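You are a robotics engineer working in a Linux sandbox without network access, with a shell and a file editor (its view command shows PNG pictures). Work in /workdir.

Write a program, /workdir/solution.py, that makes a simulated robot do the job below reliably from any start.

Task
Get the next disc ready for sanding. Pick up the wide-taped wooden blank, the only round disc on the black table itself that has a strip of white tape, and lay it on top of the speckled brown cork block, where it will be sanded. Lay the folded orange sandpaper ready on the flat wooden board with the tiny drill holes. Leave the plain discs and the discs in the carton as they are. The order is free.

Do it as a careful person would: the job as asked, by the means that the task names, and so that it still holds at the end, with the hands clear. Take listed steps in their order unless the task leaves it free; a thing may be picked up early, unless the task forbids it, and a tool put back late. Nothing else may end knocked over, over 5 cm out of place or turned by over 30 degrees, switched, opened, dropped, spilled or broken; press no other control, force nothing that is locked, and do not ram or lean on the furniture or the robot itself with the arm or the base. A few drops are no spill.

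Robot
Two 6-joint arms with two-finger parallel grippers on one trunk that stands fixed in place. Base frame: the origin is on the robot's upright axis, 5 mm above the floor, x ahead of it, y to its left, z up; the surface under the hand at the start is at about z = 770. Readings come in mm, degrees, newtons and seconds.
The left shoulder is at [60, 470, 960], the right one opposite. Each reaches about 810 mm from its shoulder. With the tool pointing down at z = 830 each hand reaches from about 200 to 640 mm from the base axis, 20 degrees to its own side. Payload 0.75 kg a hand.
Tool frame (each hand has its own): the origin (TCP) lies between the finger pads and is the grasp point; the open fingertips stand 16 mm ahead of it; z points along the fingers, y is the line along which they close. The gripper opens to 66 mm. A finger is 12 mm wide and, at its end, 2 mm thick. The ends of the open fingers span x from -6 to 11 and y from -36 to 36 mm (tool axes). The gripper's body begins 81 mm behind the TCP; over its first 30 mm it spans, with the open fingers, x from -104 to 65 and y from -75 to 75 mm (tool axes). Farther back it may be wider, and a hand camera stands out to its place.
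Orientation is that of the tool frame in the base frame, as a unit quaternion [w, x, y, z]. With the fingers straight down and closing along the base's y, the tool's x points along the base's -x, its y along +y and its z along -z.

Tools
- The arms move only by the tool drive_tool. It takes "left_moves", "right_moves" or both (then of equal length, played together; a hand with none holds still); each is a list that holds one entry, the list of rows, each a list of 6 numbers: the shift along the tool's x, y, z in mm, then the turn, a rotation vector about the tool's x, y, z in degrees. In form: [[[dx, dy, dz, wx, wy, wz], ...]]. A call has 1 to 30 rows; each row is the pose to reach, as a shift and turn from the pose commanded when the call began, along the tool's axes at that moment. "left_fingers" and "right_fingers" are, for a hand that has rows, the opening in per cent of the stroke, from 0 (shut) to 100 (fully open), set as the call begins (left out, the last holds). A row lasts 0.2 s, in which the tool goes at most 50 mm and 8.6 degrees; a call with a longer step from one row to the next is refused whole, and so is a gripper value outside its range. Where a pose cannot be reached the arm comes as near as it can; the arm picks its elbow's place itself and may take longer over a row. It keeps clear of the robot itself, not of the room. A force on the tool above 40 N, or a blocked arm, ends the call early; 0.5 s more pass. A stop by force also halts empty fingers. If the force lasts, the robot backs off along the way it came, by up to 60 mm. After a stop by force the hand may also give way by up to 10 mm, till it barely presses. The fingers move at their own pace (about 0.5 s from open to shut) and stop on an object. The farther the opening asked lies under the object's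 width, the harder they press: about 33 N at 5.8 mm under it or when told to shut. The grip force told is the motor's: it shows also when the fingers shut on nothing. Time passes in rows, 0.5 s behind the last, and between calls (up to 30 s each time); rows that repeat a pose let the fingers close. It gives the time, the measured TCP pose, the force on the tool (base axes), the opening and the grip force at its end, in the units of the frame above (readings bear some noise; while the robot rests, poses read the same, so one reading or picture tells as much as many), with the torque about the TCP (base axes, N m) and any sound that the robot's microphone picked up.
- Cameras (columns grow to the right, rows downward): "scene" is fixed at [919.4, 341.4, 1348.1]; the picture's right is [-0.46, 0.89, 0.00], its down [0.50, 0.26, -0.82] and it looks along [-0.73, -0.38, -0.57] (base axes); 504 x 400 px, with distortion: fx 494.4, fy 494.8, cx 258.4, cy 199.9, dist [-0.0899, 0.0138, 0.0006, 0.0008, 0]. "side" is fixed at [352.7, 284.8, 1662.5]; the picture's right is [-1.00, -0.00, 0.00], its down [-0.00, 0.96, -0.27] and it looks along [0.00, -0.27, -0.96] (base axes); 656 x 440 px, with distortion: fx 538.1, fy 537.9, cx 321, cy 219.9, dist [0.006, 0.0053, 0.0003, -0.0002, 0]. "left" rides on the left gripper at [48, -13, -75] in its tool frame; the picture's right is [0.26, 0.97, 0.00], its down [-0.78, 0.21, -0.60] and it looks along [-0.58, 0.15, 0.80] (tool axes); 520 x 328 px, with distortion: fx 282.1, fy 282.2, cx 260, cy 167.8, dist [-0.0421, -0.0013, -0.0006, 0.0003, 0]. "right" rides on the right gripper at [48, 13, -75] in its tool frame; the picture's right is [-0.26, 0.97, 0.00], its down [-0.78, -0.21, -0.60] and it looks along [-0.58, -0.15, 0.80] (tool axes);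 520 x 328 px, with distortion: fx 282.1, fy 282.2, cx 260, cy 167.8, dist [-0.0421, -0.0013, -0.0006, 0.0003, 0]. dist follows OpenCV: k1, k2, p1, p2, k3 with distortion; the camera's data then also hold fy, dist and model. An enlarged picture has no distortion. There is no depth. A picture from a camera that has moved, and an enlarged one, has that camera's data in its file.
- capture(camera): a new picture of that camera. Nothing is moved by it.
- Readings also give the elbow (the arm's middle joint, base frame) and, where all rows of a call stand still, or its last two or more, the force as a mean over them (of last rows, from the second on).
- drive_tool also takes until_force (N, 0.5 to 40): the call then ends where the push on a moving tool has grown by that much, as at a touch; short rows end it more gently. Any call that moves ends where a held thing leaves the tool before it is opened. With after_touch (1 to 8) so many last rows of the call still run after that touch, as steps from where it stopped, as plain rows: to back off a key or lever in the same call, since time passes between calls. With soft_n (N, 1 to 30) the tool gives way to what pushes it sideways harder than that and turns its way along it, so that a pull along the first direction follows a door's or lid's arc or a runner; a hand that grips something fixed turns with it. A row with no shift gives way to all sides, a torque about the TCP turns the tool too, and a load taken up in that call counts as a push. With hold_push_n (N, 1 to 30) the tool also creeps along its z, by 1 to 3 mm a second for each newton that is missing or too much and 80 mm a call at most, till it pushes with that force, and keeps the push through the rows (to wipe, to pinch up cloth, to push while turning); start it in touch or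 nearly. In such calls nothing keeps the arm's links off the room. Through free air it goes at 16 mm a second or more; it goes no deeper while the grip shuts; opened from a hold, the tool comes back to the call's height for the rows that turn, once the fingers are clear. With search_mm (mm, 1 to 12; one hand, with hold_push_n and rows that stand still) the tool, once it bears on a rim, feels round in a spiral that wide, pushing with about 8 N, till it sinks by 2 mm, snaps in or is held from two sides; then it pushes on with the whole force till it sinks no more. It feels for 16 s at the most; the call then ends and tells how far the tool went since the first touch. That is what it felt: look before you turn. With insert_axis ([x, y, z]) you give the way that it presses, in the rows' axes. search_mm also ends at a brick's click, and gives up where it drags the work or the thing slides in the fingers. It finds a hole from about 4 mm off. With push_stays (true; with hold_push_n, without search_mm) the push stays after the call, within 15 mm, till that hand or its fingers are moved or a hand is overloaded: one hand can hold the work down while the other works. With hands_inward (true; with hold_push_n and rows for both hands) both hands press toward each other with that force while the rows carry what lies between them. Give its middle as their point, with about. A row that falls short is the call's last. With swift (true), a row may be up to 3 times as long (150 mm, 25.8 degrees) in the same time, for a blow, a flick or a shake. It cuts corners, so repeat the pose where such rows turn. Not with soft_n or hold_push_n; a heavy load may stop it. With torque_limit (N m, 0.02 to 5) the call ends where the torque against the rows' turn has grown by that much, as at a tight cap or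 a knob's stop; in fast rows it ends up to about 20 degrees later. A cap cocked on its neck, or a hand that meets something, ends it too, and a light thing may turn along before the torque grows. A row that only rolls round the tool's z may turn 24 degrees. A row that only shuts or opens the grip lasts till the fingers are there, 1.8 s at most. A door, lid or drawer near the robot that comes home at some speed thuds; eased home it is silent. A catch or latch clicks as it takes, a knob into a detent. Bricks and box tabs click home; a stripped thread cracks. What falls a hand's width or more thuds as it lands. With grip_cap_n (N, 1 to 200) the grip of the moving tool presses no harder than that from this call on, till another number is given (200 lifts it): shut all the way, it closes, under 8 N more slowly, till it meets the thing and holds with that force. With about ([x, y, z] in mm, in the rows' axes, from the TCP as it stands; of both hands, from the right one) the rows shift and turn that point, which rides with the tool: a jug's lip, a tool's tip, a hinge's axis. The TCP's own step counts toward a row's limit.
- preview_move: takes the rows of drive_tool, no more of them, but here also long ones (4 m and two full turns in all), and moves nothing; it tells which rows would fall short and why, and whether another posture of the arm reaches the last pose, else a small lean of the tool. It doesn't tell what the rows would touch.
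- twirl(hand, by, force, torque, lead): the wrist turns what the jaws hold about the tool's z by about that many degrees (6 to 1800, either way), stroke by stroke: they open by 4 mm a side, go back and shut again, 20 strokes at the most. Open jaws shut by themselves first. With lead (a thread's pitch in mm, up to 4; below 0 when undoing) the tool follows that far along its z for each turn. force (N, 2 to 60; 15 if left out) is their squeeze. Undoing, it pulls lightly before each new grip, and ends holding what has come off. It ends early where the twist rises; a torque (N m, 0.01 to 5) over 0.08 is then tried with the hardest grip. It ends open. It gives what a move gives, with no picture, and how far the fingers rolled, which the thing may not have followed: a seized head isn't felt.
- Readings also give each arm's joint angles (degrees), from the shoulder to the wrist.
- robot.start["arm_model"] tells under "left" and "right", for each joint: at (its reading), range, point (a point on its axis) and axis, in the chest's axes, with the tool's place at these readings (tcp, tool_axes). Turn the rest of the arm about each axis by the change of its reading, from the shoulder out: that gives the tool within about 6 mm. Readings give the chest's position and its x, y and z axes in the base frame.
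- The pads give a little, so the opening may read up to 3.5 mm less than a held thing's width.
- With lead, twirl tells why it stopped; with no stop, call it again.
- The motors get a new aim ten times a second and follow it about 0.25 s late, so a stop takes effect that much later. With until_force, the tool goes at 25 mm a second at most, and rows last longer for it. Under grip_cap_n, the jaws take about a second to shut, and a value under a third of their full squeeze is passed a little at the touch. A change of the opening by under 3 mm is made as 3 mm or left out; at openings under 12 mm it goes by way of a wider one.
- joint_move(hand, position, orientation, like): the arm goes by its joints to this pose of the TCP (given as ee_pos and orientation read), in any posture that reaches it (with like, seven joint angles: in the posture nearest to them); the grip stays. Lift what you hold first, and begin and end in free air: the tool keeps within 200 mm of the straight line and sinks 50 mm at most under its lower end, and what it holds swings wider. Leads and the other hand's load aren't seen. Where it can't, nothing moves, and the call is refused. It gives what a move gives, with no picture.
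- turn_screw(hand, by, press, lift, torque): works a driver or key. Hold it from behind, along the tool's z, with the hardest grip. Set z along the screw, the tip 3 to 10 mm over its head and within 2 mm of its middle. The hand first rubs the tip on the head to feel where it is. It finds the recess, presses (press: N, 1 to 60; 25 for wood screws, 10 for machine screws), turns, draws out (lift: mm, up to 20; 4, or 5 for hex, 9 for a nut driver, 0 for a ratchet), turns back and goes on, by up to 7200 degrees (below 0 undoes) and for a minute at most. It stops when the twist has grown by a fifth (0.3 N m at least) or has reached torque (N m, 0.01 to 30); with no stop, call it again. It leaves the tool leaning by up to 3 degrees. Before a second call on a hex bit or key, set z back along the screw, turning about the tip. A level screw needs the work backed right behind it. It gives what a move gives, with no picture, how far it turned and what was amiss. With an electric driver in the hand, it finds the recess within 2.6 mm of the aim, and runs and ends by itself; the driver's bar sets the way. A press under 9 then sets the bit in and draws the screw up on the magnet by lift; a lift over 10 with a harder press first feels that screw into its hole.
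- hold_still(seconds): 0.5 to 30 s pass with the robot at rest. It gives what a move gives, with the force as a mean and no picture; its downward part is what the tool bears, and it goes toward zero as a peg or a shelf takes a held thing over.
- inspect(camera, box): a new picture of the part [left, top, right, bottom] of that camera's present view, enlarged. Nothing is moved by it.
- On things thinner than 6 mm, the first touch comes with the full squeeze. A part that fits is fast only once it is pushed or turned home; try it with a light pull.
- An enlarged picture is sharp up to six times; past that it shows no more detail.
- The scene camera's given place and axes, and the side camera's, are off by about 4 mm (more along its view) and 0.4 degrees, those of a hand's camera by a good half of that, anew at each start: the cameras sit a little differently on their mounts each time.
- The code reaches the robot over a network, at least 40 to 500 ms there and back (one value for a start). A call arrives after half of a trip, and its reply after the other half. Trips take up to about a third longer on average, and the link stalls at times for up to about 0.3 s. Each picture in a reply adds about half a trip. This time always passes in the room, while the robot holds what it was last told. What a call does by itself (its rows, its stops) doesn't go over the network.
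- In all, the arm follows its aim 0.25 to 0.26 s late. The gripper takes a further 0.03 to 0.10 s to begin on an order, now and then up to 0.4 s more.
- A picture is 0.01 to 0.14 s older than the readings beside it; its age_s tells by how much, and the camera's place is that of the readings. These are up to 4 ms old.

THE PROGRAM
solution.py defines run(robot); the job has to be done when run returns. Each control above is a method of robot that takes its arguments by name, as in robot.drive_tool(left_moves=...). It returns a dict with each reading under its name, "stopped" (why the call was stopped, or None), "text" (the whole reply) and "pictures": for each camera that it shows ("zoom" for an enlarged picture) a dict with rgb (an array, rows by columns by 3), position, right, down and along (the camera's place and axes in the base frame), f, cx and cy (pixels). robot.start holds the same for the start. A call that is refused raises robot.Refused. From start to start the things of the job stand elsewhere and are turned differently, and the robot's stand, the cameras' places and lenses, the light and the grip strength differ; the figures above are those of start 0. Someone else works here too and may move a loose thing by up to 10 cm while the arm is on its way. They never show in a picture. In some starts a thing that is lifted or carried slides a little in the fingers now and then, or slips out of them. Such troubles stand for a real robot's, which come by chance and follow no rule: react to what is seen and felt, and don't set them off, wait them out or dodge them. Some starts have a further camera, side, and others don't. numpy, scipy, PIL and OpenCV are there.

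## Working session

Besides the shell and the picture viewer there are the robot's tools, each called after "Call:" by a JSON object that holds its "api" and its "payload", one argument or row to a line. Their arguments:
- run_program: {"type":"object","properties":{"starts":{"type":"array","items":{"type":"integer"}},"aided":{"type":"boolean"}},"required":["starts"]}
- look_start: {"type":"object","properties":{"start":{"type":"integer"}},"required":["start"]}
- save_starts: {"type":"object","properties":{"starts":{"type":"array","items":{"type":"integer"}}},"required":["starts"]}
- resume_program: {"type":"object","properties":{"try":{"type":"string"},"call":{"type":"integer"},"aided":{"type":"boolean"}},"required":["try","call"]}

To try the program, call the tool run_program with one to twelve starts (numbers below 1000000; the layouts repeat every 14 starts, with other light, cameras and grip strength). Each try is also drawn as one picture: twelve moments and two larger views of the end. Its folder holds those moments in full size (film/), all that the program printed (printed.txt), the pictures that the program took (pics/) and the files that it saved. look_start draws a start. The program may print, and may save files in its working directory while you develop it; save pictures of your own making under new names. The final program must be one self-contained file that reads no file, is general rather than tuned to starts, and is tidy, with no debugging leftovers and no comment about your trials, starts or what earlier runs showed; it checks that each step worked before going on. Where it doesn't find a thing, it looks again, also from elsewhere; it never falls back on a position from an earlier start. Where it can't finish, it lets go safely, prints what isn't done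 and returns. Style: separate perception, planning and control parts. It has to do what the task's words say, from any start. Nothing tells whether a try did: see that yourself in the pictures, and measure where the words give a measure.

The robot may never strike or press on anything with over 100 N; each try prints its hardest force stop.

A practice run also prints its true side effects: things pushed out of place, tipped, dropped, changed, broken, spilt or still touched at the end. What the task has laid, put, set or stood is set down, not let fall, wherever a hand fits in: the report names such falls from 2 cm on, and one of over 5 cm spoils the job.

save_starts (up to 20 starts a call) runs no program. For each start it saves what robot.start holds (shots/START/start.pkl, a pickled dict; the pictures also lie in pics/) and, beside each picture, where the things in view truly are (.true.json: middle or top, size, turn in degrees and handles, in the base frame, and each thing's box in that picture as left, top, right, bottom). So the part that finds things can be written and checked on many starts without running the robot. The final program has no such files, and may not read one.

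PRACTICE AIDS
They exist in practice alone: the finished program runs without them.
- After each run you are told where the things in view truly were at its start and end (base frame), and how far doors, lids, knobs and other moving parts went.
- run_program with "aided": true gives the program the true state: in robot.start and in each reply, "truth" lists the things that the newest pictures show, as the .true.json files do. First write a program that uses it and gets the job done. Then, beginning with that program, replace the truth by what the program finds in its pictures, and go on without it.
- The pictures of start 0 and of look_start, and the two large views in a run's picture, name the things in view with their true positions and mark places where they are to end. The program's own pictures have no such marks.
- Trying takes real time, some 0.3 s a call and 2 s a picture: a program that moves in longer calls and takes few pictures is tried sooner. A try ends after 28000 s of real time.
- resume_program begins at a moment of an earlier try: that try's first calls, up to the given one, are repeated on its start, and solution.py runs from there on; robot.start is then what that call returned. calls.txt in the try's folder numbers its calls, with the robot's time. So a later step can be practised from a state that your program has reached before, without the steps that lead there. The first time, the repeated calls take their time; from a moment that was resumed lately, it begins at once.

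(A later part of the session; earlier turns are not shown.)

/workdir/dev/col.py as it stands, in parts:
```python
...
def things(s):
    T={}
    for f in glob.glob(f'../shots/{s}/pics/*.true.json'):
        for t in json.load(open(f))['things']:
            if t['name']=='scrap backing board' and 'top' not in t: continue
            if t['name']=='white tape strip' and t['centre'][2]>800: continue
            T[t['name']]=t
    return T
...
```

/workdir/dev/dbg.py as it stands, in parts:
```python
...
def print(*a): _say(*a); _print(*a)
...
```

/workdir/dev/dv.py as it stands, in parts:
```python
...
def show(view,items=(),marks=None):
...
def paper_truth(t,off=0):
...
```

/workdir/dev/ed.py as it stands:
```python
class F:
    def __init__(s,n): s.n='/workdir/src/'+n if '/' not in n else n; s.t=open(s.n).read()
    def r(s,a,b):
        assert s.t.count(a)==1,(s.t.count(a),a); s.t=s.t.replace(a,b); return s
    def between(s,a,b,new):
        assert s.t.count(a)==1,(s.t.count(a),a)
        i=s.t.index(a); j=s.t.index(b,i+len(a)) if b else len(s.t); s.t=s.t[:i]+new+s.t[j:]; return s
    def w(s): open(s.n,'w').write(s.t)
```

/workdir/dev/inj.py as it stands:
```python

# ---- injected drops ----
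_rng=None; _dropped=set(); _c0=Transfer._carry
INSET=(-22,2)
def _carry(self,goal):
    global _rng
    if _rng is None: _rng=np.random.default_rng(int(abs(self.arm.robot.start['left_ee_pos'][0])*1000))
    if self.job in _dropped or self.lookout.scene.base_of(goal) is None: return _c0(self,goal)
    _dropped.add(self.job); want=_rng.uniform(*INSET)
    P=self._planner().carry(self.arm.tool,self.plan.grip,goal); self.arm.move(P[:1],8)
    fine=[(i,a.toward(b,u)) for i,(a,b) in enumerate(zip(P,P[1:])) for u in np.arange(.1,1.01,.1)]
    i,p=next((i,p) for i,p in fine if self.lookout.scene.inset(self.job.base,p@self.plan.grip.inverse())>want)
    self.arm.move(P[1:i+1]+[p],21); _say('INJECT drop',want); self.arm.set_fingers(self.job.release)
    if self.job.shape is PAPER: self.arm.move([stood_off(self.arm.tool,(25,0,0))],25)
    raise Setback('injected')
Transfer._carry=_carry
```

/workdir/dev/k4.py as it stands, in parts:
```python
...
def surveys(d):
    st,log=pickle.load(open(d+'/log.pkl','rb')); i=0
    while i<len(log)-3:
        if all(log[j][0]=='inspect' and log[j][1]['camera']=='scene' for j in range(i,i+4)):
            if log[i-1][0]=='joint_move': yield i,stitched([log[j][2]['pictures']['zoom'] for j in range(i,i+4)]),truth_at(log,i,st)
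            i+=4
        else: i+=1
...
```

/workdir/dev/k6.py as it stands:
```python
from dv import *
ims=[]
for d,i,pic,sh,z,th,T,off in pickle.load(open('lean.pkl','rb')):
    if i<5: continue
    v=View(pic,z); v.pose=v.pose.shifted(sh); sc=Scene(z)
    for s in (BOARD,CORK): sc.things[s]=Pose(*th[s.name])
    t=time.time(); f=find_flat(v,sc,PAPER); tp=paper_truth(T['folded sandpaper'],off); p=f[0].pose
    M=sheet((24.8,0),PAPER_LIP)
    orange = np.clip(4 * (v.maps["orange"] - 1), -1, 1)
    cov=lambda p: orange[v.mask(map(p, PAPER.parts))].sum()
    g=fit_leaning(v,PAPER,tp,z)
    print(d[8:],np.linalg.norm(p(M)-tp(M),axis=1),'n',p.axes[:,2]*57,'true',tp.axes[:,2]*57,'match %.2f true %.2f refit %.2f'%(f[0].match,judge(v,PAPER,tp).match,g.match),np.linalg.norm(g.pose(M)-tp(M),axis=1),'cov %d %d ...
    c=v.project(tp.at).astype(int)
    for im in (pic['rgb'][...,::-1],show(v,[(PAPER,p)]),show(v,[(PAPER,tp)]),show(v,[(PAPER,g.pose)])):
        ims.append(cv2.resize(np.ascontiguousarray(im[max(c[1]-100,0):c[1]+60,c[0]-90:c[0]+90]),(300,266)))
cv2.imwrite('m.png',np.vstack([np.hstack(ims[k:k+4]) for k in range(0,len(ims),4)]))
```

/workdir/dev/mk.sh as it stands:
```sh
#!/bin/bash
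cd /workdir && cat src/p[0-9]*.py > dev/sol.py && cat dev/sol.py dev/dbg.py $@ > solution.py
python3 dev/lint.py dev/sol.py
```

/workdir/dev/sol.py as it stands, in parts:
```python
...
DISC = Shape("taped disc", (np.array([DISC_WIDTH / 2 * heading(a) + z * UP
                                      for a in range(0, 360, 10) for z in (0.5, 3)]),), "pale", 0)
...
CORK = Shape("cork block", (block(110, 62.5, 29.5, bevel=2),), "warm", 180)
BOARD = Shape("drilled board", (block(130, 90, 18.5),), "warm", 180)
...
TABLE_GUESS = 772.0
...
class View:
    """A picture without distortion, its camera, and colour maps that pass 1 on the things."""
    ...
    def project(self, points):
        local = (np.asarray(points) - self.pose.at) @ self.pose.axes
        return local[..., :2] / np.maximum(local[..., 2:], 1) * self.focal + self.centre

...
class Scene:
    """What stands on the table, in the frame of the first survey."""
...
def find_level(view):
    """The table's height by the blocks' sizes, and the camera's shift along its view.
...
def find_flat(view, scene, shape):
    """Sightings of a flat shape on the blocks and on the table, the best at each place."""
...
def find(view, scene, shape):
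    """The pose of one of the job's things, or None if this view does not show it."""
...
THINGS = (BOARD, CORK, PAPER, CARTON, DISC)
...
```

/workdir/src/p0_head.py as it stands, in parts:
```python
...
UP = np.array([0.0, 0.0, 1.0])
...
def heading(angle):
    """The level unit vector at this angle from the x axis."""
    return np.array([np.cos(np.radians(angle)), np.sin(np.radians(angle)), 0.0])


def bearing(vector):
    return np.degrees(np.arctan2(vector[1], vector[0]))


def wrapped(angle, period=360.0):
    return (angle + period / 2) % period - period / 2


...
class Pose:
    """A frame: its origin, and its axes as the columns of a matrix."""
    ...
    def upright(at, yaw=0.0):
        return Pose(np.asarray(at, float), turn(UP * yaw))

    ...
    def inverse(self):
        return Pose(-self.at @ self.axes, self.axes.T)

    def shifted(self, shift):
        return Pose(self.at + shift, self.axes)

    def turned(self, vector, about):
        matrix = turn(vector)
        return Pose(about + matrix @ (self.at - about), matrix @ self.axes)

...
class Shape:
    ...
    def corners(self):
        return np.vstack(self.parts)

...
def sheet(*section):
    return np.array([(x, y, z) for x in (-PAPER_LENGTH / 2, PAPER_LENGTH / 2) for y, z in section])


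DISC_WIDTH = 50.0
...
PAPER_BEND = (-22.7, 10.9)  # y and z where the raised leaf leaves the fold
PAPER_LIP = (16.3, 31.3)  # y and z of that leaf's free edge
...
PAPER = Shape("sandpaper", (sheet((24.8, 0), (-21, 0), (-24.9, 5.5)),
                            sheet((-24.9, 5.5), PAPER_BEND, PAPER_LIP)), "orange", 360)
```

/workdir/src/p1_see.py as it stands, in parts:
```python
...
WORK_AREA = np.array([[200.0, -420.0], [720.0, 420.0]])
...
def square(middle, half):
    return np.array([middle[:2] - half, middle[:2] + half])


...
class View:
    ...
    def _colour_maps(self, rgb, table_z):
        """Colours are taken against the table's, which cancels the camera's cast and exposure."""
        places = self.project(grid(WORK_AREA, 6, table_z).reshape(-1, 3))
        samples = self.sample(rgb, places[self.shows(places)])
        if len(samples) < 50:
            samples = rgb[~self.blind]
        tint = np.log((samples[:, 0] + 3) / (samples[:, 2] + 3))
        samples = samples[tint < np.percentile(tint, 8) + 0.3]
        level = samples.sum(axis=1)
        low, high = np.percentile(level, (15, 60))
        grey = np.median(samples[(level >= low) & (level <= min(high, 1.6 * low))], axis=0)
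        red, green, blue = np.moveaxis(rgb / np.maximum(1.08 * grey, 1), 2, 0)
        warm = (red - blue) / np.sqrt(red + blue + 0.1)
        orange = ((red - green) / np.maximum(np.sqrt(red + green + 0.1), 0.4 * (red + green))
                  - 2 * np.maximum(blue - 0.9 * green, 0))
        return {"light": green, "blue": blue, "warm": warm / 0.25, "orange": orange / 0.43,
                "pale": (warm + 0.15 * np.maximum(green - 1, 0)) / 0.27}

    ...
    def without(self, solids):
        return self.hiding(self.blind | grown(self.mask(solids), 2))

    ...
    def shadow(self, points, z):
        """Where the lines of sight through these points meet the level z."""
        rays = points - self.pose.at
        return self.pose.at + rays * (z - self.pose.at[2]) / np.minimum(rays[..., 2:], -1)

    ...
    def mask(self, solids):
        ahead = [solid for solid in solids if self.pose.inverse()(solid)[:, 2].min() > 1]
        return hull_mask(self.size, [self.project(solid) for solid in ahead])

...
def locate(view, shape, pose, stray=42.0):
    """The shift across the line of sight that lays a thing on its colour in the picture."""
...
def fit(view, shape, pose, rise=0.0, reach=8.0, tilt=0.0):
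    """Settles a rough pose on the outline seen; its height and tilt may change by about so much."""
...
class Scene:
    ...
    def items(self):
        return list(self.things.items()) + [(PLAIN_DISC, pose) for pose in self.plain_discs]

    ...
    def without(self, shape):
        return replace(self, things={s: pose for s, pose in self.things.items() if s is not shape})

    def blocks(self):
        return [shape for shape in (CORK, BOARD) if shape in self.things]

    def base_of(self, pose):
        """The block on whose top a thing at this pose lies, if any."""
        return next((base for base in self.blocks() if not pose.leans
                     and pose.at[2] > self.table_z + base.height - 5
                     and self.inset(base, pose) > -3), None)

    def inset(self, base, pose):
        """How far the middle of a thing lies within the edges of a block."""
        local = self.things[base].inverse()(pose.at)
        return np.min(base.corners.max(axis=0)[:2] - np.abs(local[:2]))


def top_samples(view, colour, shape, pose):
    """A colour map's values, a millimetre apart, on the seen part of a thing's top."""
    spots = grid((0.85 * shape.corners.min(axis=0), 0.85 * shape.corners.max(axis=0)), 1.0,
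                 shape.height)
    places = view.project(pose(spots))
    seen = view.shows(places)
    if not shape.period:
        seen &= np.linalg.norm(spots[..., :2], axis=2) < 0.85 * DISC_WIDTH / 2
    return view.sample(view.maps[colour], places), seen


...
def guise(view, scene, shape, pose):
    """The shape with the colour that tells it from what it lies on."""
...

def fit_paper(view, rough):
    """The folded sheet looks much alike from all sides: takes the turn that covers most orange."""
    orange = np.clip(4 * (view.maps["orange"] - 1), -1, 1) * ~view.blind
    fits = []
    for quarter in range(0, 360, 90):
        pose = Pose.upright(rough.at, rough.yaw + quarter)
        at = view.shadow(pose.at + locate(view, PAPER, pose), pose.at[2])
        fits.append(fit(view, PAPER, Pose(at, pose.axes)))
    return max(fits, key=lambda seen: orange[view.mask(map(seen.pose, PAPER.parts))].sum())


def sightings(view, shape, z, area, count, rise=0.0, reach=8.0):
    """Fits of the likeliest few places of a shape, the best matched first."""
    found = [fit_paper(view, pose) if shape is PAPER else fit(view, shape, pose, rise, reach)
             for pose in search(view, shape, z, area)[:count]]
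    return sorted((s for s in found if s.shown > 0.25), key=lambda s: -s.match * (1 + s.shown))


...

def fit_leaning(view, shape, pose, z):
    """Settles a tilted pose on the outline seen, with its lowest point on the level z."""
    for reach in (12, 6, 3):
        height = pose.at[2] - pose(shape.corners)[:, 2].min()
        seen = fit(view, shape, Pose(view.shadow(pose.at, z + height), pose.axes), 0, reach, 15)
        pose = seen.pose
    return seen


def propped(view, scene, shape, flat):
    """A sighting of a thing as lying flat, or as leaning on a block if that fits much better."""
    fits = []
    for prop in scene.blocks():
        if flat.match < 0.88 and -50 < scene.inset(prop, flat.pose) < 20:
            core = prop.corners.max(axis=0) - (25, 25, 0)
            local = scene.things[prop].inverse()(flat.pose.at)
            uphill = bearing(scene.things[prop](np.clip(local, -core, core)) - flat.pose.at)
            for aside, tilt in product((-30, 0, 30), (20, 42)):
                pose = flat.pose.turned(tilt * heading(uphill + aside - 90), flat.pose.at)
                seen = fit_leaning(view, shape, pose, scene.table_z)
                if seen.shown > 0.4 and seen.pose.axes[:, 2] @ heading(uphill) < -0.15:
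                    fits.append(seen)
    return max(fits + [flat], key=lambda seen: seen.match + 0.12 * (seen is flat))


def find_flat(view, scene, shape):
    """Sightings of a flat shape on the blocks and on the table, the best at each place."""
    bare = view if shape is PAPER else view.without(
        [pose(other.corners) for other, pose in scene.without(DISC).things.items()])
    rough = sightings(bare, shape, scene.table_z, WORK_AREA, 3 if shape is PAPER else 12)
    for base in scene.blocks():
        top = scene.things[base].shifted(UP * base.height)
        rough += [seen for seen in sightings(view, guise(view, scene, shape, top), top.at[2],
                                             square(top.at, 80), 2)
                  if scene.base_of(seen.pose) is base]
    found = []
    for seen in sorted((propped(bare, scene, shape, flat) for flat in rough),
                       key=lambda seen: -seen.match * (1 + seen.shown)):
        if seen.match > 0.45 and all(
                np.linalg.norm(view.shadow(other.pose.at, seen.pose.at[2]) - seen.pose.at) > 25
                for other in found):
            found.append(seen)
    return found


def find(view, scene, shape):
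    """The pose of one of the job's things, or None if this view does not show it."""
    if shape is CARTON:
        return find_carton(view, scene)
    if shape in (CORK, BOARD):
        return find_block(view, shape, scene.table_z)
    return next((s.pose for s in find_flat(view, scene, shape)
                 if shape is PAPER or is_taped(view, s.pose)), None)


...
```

View /workdir/dev/m.png

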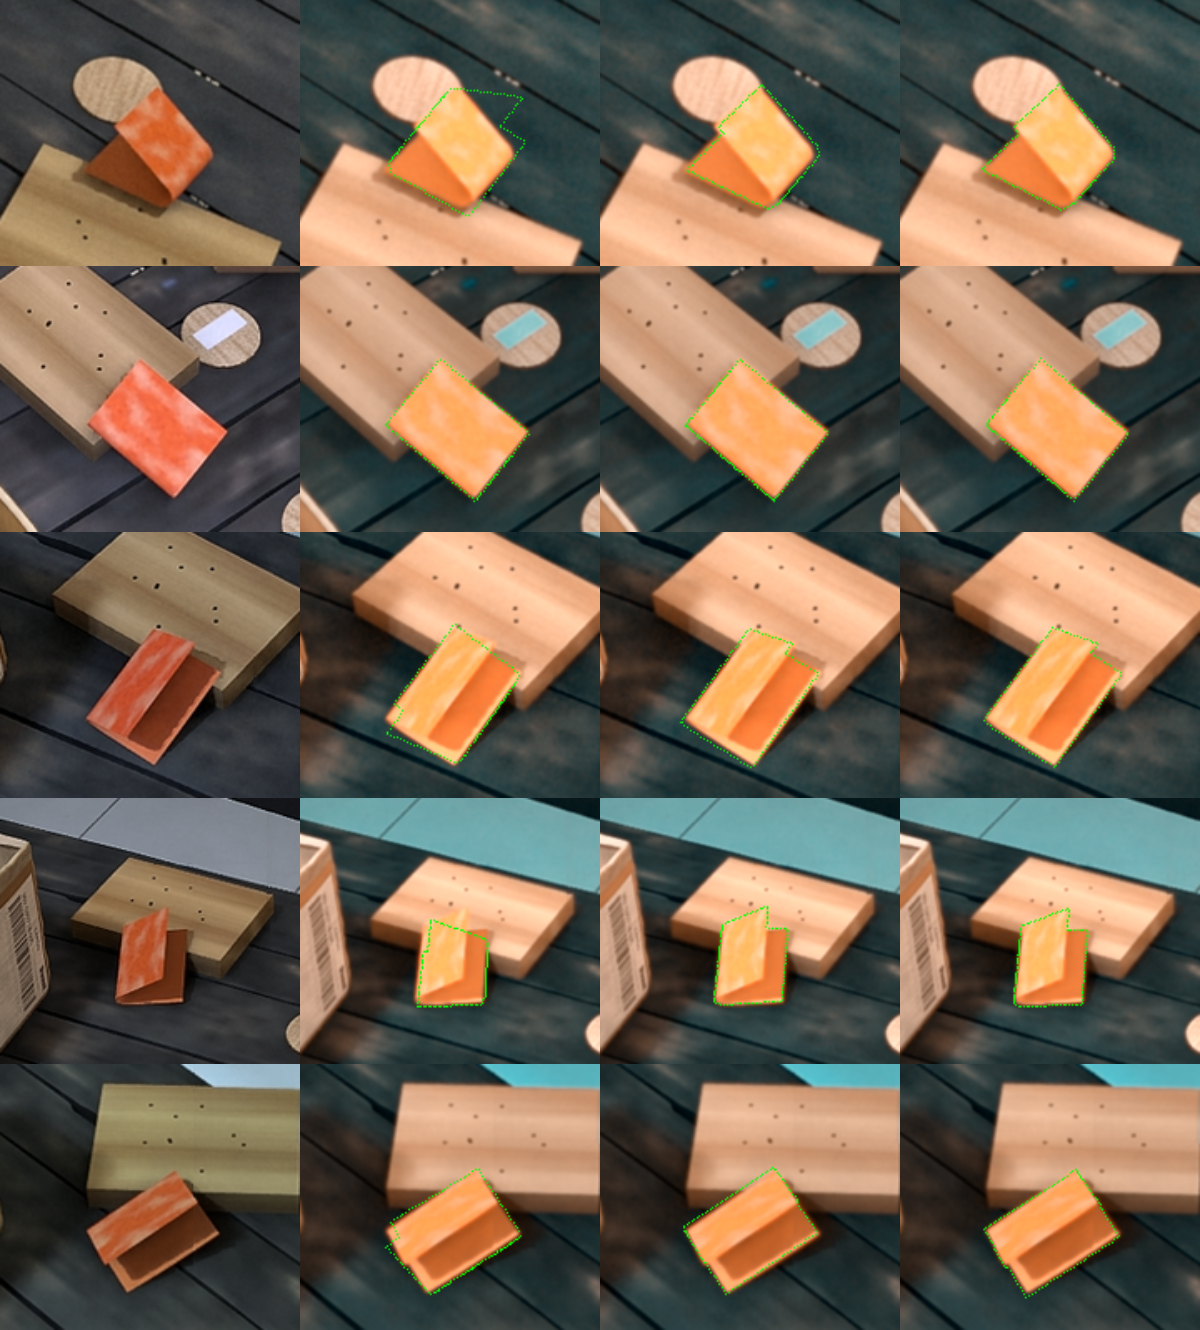

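```bash
cd /workdir && cp -r src src_bak1 && PYTHONPATH=dev python3 - <<'E'
from ed import F
f=F('p1_see.py')
f.r('''return {"light": green, "blue": blue, "warm": warm / 0.25, "orange": orange / 0.43,
                "pale": (warm + 0.15 * np.maximum(green - 1, 0)) / 0.27}''','''return {"red": red, "light": green, "blue": blue, "warm": warm / 0.25,
                "orange": orange / 0.43, "pale": (warm + 0.15 * np.maximum(green - 1, 0)) / 0.27}''')
s=open('src/p1_see.py').read()
f.w()
s=open('src/p1_see.py').read()
a=s.index('def fit_paper'); b=s.index('def sightings')
s=s[:a]+'''def cover(view, shape, pose):
    """The pixels of its colour that a thing at this pose explains, less those that speak against."""
    body = view.mask(map(pose, shape.parts)) & ~view.blind
    evidence = np.clip(4 * (view.maps[shape.colour][body] - 1), -1, 1)
    if shape is PAPER and body.any():  # shade belongs in the gape, not on the raised leaf
        red = view.maps["red"][body]
        leaf = view.mask([pose(sheet(PAPER_BEND, PAPER_LIP))])[body]
        evidence[leaf & (red < 0.7 * np.percentile(red, 75)) & (evidence > 0)] = 0
    return evidence.sum()


def fit_paper(view, rough):
    """The folded sheet looks much alike from all sides: takes the turn that explains most."""
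    fits = []
    for quarter in range(0, 360, 90):
        pose = Pose.upright(rough.at, rough.yaw + quarter)
        at = view.shadow(pose.at + locate(view, PAPER, pose), pose.at[2])
        fits.append(fit(view, PAPER, Pose(at, pose.axes)))
    return max(fits, key=lambda seen: cover(view, PAPER, seen.pose))


'''+s[b:]
a=s.index('def fit_leaning'); b=s.index('def find_flat')
s=s[:a]+'''def fit_leaning(view, scene, prop, shape, pose):
    """Settles a thing on the outline seen, as lying between the table and a block's edge."""
    for reach in (14, 8, 4):
        for _ in range(3):
            pose = scene.leaned(prop, shape, pose).shifted(0) if False else pose
            rest = scene.leaned(prop, shape, pose)
            pose = Pose(view.shadow(pose.at, (pose.at[2] + 2 * rest.at[2]) / 3), rest.axes)
        seen = fit(view, shape, pose, 0, reach, 3)
        pose = seen.pose
    return seen


def propped(view, scene, shape, flat):
    """A sighting of a thing as lying flat, or as leaning on a block if that fits clearly better."""
    fits = [flat]
    for prop in scene.blocks():
        at = view.shadow(flat.pose.at, scene.table_z + prop.height / 2)
        if flat.match < 0.93 and -40 < scene.inset(prop, Pose.upright(at)) < 12:
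            fits += [fit_leaning(view, scene, prop, shape, Pose.upright(at, flat.pose.yaw + yaw))
                     for yaw in np.arange(0, shape.period or 1, 45)]
    return max((seen for seen in fits if seen is flat or seen.match > max(flat.match, 0.75)),
               key=lambda seen: cover(view, shape, seen.pose) * (1 + 0.02 * (seen is flat)))


'''+s[b:]
s=s.replace('''            pose = scene.leaned(prop, shape, pose).shifted(0) if False else pose\n''','')
a=s.index('def top_samples')
s=s[:a-1]+'''    def leaned(self, prop, shape, pose):
        """The pose of a thing over this spot that rests on the table and on a block's edge."""
        block_pose, core = self.things[prop], prop.corners.max(axis=0) - (12, 12, 0)
        downhill = bearing(pose.at - block_pose(block_pose.inverse()(pose.at).clip(-core, core)))
        level = pose.turned(np.degrees(np.cross(pose.axes[:, 2], UP)), pose.at)
        level = Pose.upright(np.r_[pose.at[:2], self.table_z], level.yaw)
        foot = np.max((level(shape.parts[0]) - level.at) @ heading(downhill))
        tilt = 0.0
        for _ in range(4):
            tilt = np.arctan2(prop.height, foot * np.cos(tilt) + max(-self.inset(prop, pose), 3))
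        return level.turned(np.degrees(tilt) * heading(downhill + 90),
                            level.at).shifted(UP * foot * np.sin(tilt))

'''+s[a-1:]
open('src/p1_see.py','w').write(s)
E
dev/mk.sh dev/inj.py; cd dev; sed -i 's/g=fit_leaning(v,PAPER,tp,z)/g=fit_leaning(v,sc,BOARD,PAPER,tp)/; s/cov=lambda p: .*/cov=lambda p: cover(v,PAPER,p)/' k6.py; python3 k6.py; python3 k4.py '014*'
```

```text
014_start16 [3.2 3.3 2.7 2.9] n [19.7  3.8 53.3] true [19.9  4.  53.3] match 0.98 true 0.64 refit 0.98 [3.2 3.4 2.7 2.9] cov 2881 2631 2868 tot 5235 inset -19 0.9s
014_start18 [1.5 0.4 1.6 1.5] n [18.9  6.  53.4] true [18.8  7.9 53.2] match 0.88 true 0.89 refit 0.88 [1.5 0.7 1.6 1.6] cov 3306 3323 3305 tot 3707 inset -16 0.7s
014_start19 [2.  2.6 1.4 2. ] n [18.3 -2.1 53.9] true [18.5 -3.1 53.8] match 0.98 true 0.73 refit 0.97 [2.  2.6 1.4 2. ] cov 3343 3165 3341 tot 9297 inset -24 1.0s
014_start21 [2.2 1.7 2.1 1.8] n [16.8  3.4 54.4] true [18.   3.4 54. ] match 0.96 true 0.90 refit 0.96 [2.2 1.7 2.1 1.8] cov 1829 1904 1829 tot 2440 inset -20 1.3s
014_start24 [18.3 22.4  3.  10.3] n [ 0.  0. 57.] true [18.3 -0.8 54. ] match 0.49 true 0.56 refit 0.87 [6.  7.7 5.1 9.3] cov 2645 2751 2417 tot 3550 inset -26 0.7s
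.014_start16 24 paper [3.2 3.3 2.7 2.9] n [19.7  3.8 53.3] 4.6s
014_start16 55 paper [3.4 3.6 2.9 3.1] n [19.8  3.9 53.3] 4.4s
014_start16 78 paper [3.4 3.5 2.7 2.9] n [19.7  3.8 53.3] 4.5s
.014_start18 24 paper [1.5 0.4 1.6 1.5] n [18.9  6.  53.4] 3.2s
014_start18 91 paper [1.8 0.7 1.5 1. ] n [18.9  6.  53.4] 3.4s
.014_start19 24 paper [2.  2.6 1.4 2. ] n [18.3 -2.1 53.9] 3.7s
014_start19 45 paper [2.  2.6 1.4 1.9] n [18.3 -2.1 53.9] 3.3s
014_start19 70 paper [1.6 2.2 1.1 1.6] n [18.3 -2.  53.9] 3.5s
.014_start21 24 paper [2.2 1.7 2.1 1.8] n [16.8  3.4 54.4] 4.9s
014_start21 46 disc [-0.5 -0.3  0. ] n [ 16.  -34.4  42.6] paper [2.2 1.7 2.1 1.7] n [16.8  3.3 54.4] 4.8s
.014_start24 24 paper [18.3 22.4  3.  10.3] n [ 0.  0. 57.] 3.6s
014_start24 44 disc [-14.6  -0.5 -15.5] n [ 0.  0. 57.] paper [18.3 22.4  2.9 10.3] n [ 0.  0. 57.] 3.7s
014_start24 272 disc [-0.1  0.6  1. ] n [ 30.6 -19.1  44.2] paper [18.6 23.   3.1 10.9] n [ 0.  0. 57.] 3.1s
```

```bash
cd /workdir/dev && cat > k7.py <<'E'
from k4 import *
import sol
d='../runs/014_start24'; z=None; ims=[]
for i,pic,T in surveys(d):
    v=View(pic,z or TABLE_GUESS)
    if z is None: z,sh=find_level(v)
    if i!=44: continue
    v.pose=v.pose.shifted(sh); sc=Scene(z)
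    for s in THINGS:
        if p:=find(v,sc,s): sc.things[s]=p
    print(z,sc.things[BOARD].at,T['scrap backing board']['top'],sc.things[CORK].at,T['sanding block']['centre'],T['wide-taped wooden blank'])
    fl=sol.fit_leaning
    def g(view,scene,prop,shape,pose):
        r=fl(view,scene,prop,shape,pose); print(shape.name,r.pose.at,'%.0f'%r.pose.yaw,r.pose.axes[:,2]*57,'%.2f %.2f %d'%(r.shown,r.match,cover(view,shape,r.pose)))
        c=v.project(r.pose.at).astype(int); ims.append(cv2.resize(show(view,[(shape,r.pose)])[max(c[1]-100,0):c[1]+60,c[0]-90:c[0]+90],(300,266)))
        return r
    sol.fit_leaning=g
    for s in (PAPER,DISC):
        for f in find_flat(v,sc,s): print('->',f.pose.at,f.shown,f.match,cover(v,s,f.pose))
    c=v.project(sc.things[PAPER].at).astype(int)
    for m,k in (('orange',80),('red',40)): ims.append(cv2.resize(np.dstack([np.clip(v.maps[m]*k,0,255).astype(np.uint8)]*3)[max(c[1]-100,0):c[1]+60,c[0]-90:c[0]+90],(300,266)))
ims=ims[:8]+ims[-4:]
cv2.imwrite('m.png',np.vstack([np.hstack(ims[k:k+4]) for k in range(0,len(ims),4)]))
E
python3 k7.py
```

```text
774.4433703547083 [306.6 -30.3 774.4] [309.0, -37.0, 799.0] [315.8 200.8 774.4] [319.0, 195.0, 796.0] {'name': 'wide-taped wooden blank', 'centre': [384.0, 147.0, 798.0], 'size': [50.0, 50.0, 3.0], 'yaw': -103.0, 'tilt': 39, 'foot_top_z': [774.0, 821.0]}
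sandpaper [380.4  -7.4 784.9] -20 [13.   8.2 54.9] 1.00 0.86 2414
sandpaper [380.4  -7.4 784.9] -20 [12.8  8.6 54.9] 1.00 0.86 2413
sandpaper [385.6 -17.4 785.3] 72 [12.4  8.6 55. ] 1.00 0.47 452
sandpaper [377.   -8.9 783.5] 122 [16.5 11.2 53.4] 1.00 0.16 919
sandpaper [380.9  -5.7 784.8] 161 [12.6  9.  54.9] 1.00 0.88 1592
sandpaper [380.8  -5.8 784.5] 161 [12.1  9.2 54.9] 1.00 0.87 1578
sandpaper [378.8  -9.5 785.2] -83 [13.3  9.4 54.6] 1.00 0.18 978
sandpaper [380.4  -7.5 784.8] -19 [12.4  9.2 54.9] 1.00 0.87 2370
-> [376.6 -12.  774.4] 1.0 0.5083333333333333 2656.0293
taped disc [381.1 155.8 790.7] 8 [ 31.8 -18.5  43.6] 0.79 0.68 1381
-> [552.4  73.5 774.4] 1.0 1.0 2569.7341
-> [366.2 152.3 774.4] 0.74 0.5 1541.2628
```

View /workdir/dev/m.png

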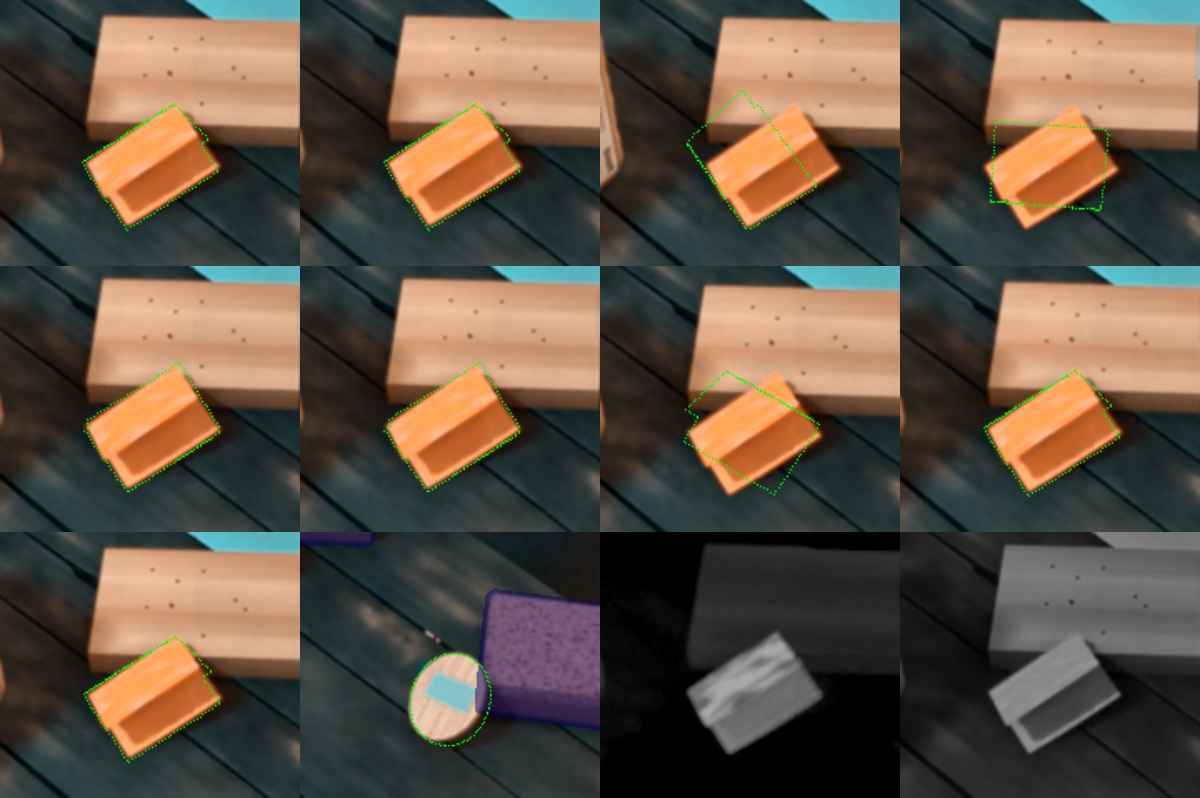

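```bash
cd /workdir && python3 - <<'E'
s=open('src/p1_see.py').read()
a=s.index('    def leaned'); b=s.index('def top_samples')
s=s[:a]+'\n'+s[b:]
a=s.index('def fit_leaning'); b=s.index('def find_flat')
s=s[:a]+'''def fit_leaning(view, shape, pose, z):
    """Settles a tilted pose on the outline seen, with its lowest point on the level z."""
    pose = pose.shifted(locate(view, shape, pose))
    for reach in (10, 6, 3):
        height = pose.at[2] - pose(shape.corners)[:, 2].min()
        seen = fit(view, shape, Pose(view.shadow(pose.at, z + height), pose.axes), 0, reach, 6)
        pose = seen.pose
    return seen


def propped(view, scene, shape, flat):
    """A sighting of a thing as lying flat, or as leaning on a block if that fits clearly better."""
    fits = []
    for prop in scene.blocks():
        at = view.shadow(flat.pose.at, scene.table_z + prop.height / 2)
        if flat.match > 0.9 or not -40 < scene.inset(prop, Pose.upright(at)) < 12:
            continue
        core = prop.corners.max(axis=0) - (15, 15, 0)
        downhill = bearing(at - scene.things[prop](scene.things[prop].inverse()(at).clip(-core, core)))
        tilt = np.degrees(np.arcsin(prop.height / DISC_WIDTH))
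        for yaw, aside in product(np.arange(0, shape.period or 1, 45), (-25, 0, 25)):
            pose = Pose.upright(at, flat.pose.yaw + yaw).turned(tilt * heading(downhill + aside + 90), at)
            seen = fit_leaning(view, shape, pose, scene.table_z)
            if (seen.shown > 0.4 and seen.match > flat.match + 0.08
                    and seen.pose.axes[:, 2] @ heading(downhill) > 0.15):
                fits.append(seen)
    return max(fits, key=lambda seen: seen.match * cover(view, shape, seen.pose), default=flat)


'''+s[b:]
open('src/p1_see.py','w').write(s)
E
dev/mk.sh dev/inj.py; cd dev; sed -i 's/g=fit_leaning(v,sc,BOARD,PAPER,tp)/g=fit_leaning(v,PAPER,tp,z)/' k6.py; python3 k6.py; (python3 k4.py '014*' > o1.txt &  python3 k4.py '01[123]*' >o2.txt; wait; cat o1.txt o2.txt)
```

```text
014_start16 [2.8 2.7 2.2 2.2] n [19.7  3.  53.4] true [19.9  4.  53.3] match 0.98 true 0.64 refit 0.98 [2.8 2.7 2.1 2.1] cov 2855 2631 2846 tot 5235 inset -19 2.1s
014_start18 [6.4 5.4 5.1 0.9] n [11.7 12.4 54.4] true [18.8  7.9 53.2] match 0.98 true 0.89 refit 0.95 [1.4 0.7 2.3 1.9] cov 3279 3323 3317 tot 3707 inset -16 1.8s
014_start19 [2.1 3.  1.5 2.5] n [18.3 -1.4 54. ] true [18.5 -3.1 53.8] match 0.99 true 0.73 refit 0.98 [2.1 3.  1.5 2.4] cov 3326 3165 3328 tot 9297 inset -24 2.1s
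014_start21 [1.9 2.3 2.1 2.5] n [17.6  5.4 53.9] true [18.   3.4 54. ] match 0.98 true 0.90 refit 0.98 [1.9 2.6 2.3 2.8] cov 1791 1904 1783 tot 2440 inset -20 3.3s
014_start24 [6.9 8.5 5.6 7.1] n [19.7  1.7 53.4] true [18.3 -0.8 54. ] match 0.91 true 0.56 refit 0.91 [6.6 7.7 5.2 6.3] cov 2595 2751 2639 tot 3550 inset -26 1.8s
.014_start16 24 paper [2.8 2.7 2.2 2.2] n [19.7  3.  53.4] 5.6s
014_start16 55 paper [3.  2.8 2.2 2.3] n [19.6  3.  53.4] 5.2s
014_start16 78 paper [3.1 2.7 2.1 1.9] n [19.6  3.  53.4] 5.2s
.014_start18 24 paper [6.4 5.4 5.1 0.9] n [11.7 12.4 54.4] 4.7s
014_start18 91 paper [79.6 73.3 78.  74.2] n [21.6 -5.2 52.5] 4.6s
.014_start19 24 paper [2.1 3.  1.5 2.5] n [18.3 -1.4 54. ] 5.1s
014_start19 45 paper [2.1 2.9 1.5 2.4] n [18.  -1.4 54.1] 5.0s
014_start19 70 paper [4.1 4.9 2.4 3.2] n [19.7 -1.6 53.5] 4.9s
.014_start21 24 paper [1.9 2.3 2.1 2.5] n [17.6  5.4 53.9] 7.2s
014_start21 46 disc [-2.  -0.6 -1.4] n [ 17.2 -32.1  43.8] paper [2.  2.4 2.1 2.5] n [17.7  5.4 53.9] 7.6s
.014_start24 24 paper [6.9 8.5 5.6 7.1] n [19.7  1.7 53.4] 4.5s
014_start24 44 disc [-0.7  0.2 -1.1] n [ 23.6 -25.   45.5] paper [7.3 8.7 5.6 7. ] n [19.8  1.3 53.4] 4.9s
014_start24 272 disc [-1.3 -0.8 -0.3] n [ 24.9 -23.7  45.5] paper [6.4 7.9 5.1 6.5] n [19.7  1.5 53.5] 4.8s
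.011_start0 26 paper [28.4 28.3 28.4 28.3] n [ 0.  0. 57.] 3.7s
011_start0 49 paper [28.4 28.3 28.4 28.3] n [ 0.  0. 57.] 3.5s
.011_start1 26 paper [27.8 27.6 28.  27.8] n [ 0.  0. 57.] 3.8s
011_start1 53 paper [27.8 27.6 28.  27.8] n [ 0.  0. 57.] 3.8s
....011_start3 26 paper [27.6 27.4 27.6 27.4] n [-0. -0. 57.] 3.6s
011_start3 50 paper [27.5 27.3 27.6 27.3] n [-0. -0. 57.] 3.5s
....011_start5 35 paper [22.9 22.9 23.  23. ] n [-0. -0. 57.] 3.3s
011_start5 58 paper [22.8 22.9 23.  23. ] n [-0. -0. 57.] 3.2s
.012_start10 35 paper [20.4 20.5 20.5 20.7] n [ 0.  0. 57.] 3.2s
012_start10 58 paper [20.4 20.5 20.6 20.7] n [ 0.  0. 57.] 2.9s
.012_start11 35 paper [23.1 23.2 23.  23.1] n [ 0.  0. 57.] 4.3s
012_start11 58 paper [23.1 23.2 23.  23.1] n [ 0.  0. 57.] 4.2s
.012_start12 28 paper [23.1 23.1 23.7 23.6] n [ 0.  0. 57.] 2.9s
012_start12 51 paper [23.1 23.1 23.6 23.6] n [ 0.  0. 57.] 3.0s
.012_start13 26 paper [28.1 28.4 28.2 28.5] n [ 0.  0. 57.] 4.6s
012_start13 49 paper [27.5 27.8 27.6 27.9] n [ 0.  0. 57.] 4.3s
......012_start9 35 paper [25.2 25.1 24.7 24.6] n [-0. -0. 57.] 2.9s
012_start9 59 paper [25.2 25.1 24.7 24.6] n [-0. -0. 57.] 2.9s
....013_start165046 26 paper [28.7 28.6 28.5 28.3] n [ 0. -0. 57.] 3.4s
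013_start165046 49 paper [28.5 28.3 28.2 28.1] n [ 0. -0. 57.] 3.6s
.013_start25042 26 paper [23.3 22.9 23.2 22.8] n [ 0.  0. 57.] 3.5s
013_start25042 51 paper [23.3 22.9 23.2 22.8] n [ 0. -0. 57.] 3.6s
....013_start725052 26 paper [24.1 24.  24.1 24. ] n [ 0.  0. 57.] 4.2s
013_start725052 49 paper [24.  23.9 24.1 24. ] n [ 0.  0. 57.] 4.0s
.013_start8 26 paper [22.6 22.4 22.8 22.7] n [ 0. -0. 57.] 4.3s
013_start8 50 paper [22.4 22.3 22.7 22.6] n [ 0.  0. 57.] 3.7s
```

```bash
cd /workdir && python3 - <<'E'
s=open('src/p1_see.py').read()
a=s.index('def find_flat'); b=s.index('def find(')
s=s[:a]+'''def find_flat(view, scene, shape):
    """Sightings of a flat shape on the table and on the blocks, the best at each place."""
    bare = view if shape is PAPER else view.without(
        [pose(other.corners) for other, pose in scene.without(DISC).things.items()])
    rough = [propped(bare, scene, shape, flat) for flat in
             sightings(bare, shape, scene.table_z, WORK_AREA, 3 if shape is PAPER else 12)]
    rough = [seen for seen in rough if seen.pose.leans
             or all(scene.inset(base, seen.pose) < -15 for base in scene.blocks())]
    for base in scene.blocks():
        top = scene.things[base].shifted(UP * base.height)
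        rough += [seen for seen in sightings(view, guise(view, scene, shape, top), top.at[2],
                                             square(top.at, 80), 2)
                  if scene.base_of(seen.pose) is base]
    found = []
    for seen in sorted(rough, key=lambda s: 0.1 * s.pose.leans - s.match * (1 + s.shown)):
        if seen.match > 0.45 and all(
                np.linalg.norm(view.shadow(other.pose.at, seen.pose.at[2]) - seen.pose.at) > 25
                for other in found):
            found.append(seen)
    return found


'''+s[b:]
open('src/p1_see.py','w').write(s)
E
dev/mk.sh dev/inj.py; cd dev; cat > k8.py <<'E'
# margin between the right and wrong turns of the paper
from k4 import *
def parts(view,pose):
    body = view.mask(map(pose, PAPER.parts)) & ~view.blind
    ev = np.clip(4 * (view.maps['orange'][body] - 1), -1, 1); red = view.maps["red"][body]
    leaf = view.mask([pose(sheet(PAPER_BEND, PAPER_LIP))])[body]; dark=red < 0.7 * np.percentile(red, 75)
    return np.array([ev.sum(),(leaf&dark&(ev>0)).sum(),(~leaf&~dark&(ev>0)).sum()])
for d in sorted(glob.glob('../runs/01[1234]*')):
    z=None; seen=set()
    for i,pic,T in surveys(d):
        if 'folded sandpaper' not in T: continue
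        tp=paper_truth(T['folded sandpaper'])
        key=tuple(np.round(tp.at/6))
        if key in seen or tp.leans: continue
        seen.add(key)
        v=View(pic,TABLE_GUESS); R=[]
        for q in range(0,360,90):
            pose = Pose.upright(tp.at, tp.yaw + q)
            f=fit(v, PAPER, Pose(v.shadow(pose.at + locate(v, PAPER, pose), pose.at[2]), pose.axes))
            R.append((abs(wrapped(f.pose.yaw-tp.yaw))<12,parts(v,f.pose),f.match))
        o=[]
        for w in ((1,0,0),(1,-1,0),(1,-1,-.1),(1,-1,-.25)):
            o.append(100*(max(r[1]@w for r in R if r[0])-max(r[1]@w for r in R if not r[0]))/R[0][1][0])
        print(d[8:],i,np.array(o),'match %.2f vs %.2f'%(R[0][2],max(r[2] for r in R if not r[0])))
E
(python3 k4.py '01[1234]*' > o1.txt &  python3 k8.py >o2.txt; wait; cat o1.txt o2.txt)
```

```text
.........................................................014_start16 24 paper [2.8 2.7 2.2 2.2] n [19.7  3.  53.4] 5.6s
014_start16 55 paper [3.  2.8 2.2 2.3] n [19.6  3.  53.4] 5.6s
014_start16 78 paper [3.1 2.7 2.1 1.9] n [19.6  3.  53.4] 5.6s
.014_start18 24 paper [6.4 5.4 5.1 0.9] n [11.7 12.4 54.4] 4.5s
014_start18 91 paper [79.6 73.3 78.  74.2] n [21.6 -5.2 52.5] 4.3s
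.014_start19 24 paper [2.1 3.  1.5 2.5] n [18.3 -1.4 54. ] 4.2s
014_start19 45 paper [2.1 2.9 1.5 2.4] n [18.  -1.4 54.1] 4.3s
014_start19 70 paper [4.1 4.9 2.4 3.2] n [19.7 -1.6 53.5] 4.3s
.014_start21 24 paper [1.9 2.3 2.1 2.5] n [17.6  5.4 53.9] 6.7s
014_start21 46 disc [-2.  -0.6 -1.4] n [ 17.2 -32.1  43.8] paper [2.  2.4 2.1 2.5] n [17.7  5.4 53.9] 7.2s
.014_start24 24 paper [6.9 8.5 5.6 7.1] n [19.7  1.7 53.4] 5.0s
014_start24 44 disc [-0.7  0.2 -1.1] n [ 23.6 -25.   45.5] paper [7.3 8.7 5.6 7. ] n [19.8  1.3 53.4] 4.8s
014_start24 272 disc [-1.3 -0.8 -0.3] n [ 24.9 -23.7  45.5] paper [6.4 7.9 5.1 6.5] n [19.7  1.5 53.5] 4.0s
011_start0 2 [20.  53.4 53.2 53.1] match 0.89 vs 0.48
011_start0 26 [29.9 47.4 48.1 47.7] match 0.91 vs 0.43
011_start1 2 [11.3 21.  22.3 24.3] match 0.85 vs 0.69
011_start1 26 [17.7 16.8 21.5 28.5] match 0.96 vs 0.63
011_start2 2 [10.9 17.9 19.4 21.7] match 0.88 vs 0.73
011_start2 26 [11.7 15.5 16.8 18.9] match 0.98 vs 0.55
011_start3 2 [19.2 51.  50.8 50.5] match 0.93 vs 0.46
011_start3 26 [34.1 47.1 46.5 44.9] match 0.90 vs 0.43
011_start4 2 [ 3.3  2.3  6.3 12.2] match 0.99 vs 0.53
011_start4 26 [ 7.5  7.5 10.7 15.5] match 0.88 vs 0.62
011_start5 2 [11.  42.6 42.2 41.6] match 0.95 vs 0.68
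011_start5 35 [24.6 42.  39.3 35.1] match 0.91 vs 0.54
012_start10 2 [ 4.2 14.9 15.9 17.4] match 0.83 vs 0.83
012_start10 35 [ 6.7 18.9 17.6 15.7] match 0.92 vs 0.71
012_start11 2 [19.7 48.5 51.5 50.2] match 0.98 vs 0.53
012_start11 35 [10.9 16.1 14.2 11.5] match 0.98 vs 0.71
012_start12 2 [13.7 50.  49.1 47.9] match 0.94 vs 0.53
012_start12 28 [16.6 41.5 40.5 38.9] match 0.98 vs 0.54
012_start13 2 [12.7 33.7 33.8 34.1] match 0.91 vs 0.57
012_start13 26 [29.4 35.6 35.9 34.9] match 0.90 vs 0.50
012_start7 2 [ 5.6  4.5  8.8 15.4] match 0.96 vs 0.63
012_start7 26 [7.5 7.5 7.5 7.5] match 1.00 vs 0.75
012_start8 2 [ 7.8  8.6 10.8 14. ] match 0.87 vs 0.80
012_start9 2 [12.7 40.8 40.6 40.4] match 0.97 vs 0.70
012_start9 35 [30.3 49.8 47.1 43. ] match 0.94 vs 0.45
013_start15041 2 [11.  13.5 15.2 17.9] match 0.79 vs 0.74
013_start15041 26 [18.7 22.7 21.2 18.9] match 0.97 vs 0.60
013_start165046 2 [28.1 67.4 68.4 70. ] match 0.96 vs 0.47
013_start165046 26 [35.2 54.9 55.1 55.4] match 0.92 vs 0.43
013_start25042 2 [ 9.9 44.6 43.9 42.9] match 0.80 vs 0.69
013_start25042 26 [23.6 60.7 59.1 56.6] match 0.96 vs 0.48
013_start275047 2 [ 9.9 12.4 10.7  8.3] match 0.83 vs 0.38
013_start275047 26 [22.6 24.5 21.5 17.1] match 0.90 vs 0.50
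013_start725052 2 [ 8.4 26.3 26.3 26.3] match 0.92 vs 0.59
013_start725052 26 [10.9 19.2 17.  13.6] match 0.95 vs 0.69
013_start8 2 [ 8.3  9.1 11.3 14.5] match 0.86 vs 0.80
013_start8 26 [8.8 8.9 9.3 9.9] match 0.99 vs 0.73
014_start16 2 [12.8 20.7 22.2 24.3] match 0.93 vs 0.69
014_start18 2 [ 6.4  5.9  9.1 13.9] match 0.95 vs 0.53
014_start19 2 [ 8.6 29.9 29.7 29.4] match 0.99 vs 0.64
014_start21 2 [12.7 39.  38.9 38.9] match 0.84 vs 0.68
014_start24 2 [ 9.6 40.  39.5 38.9] match 0.99 vs 0.72
```

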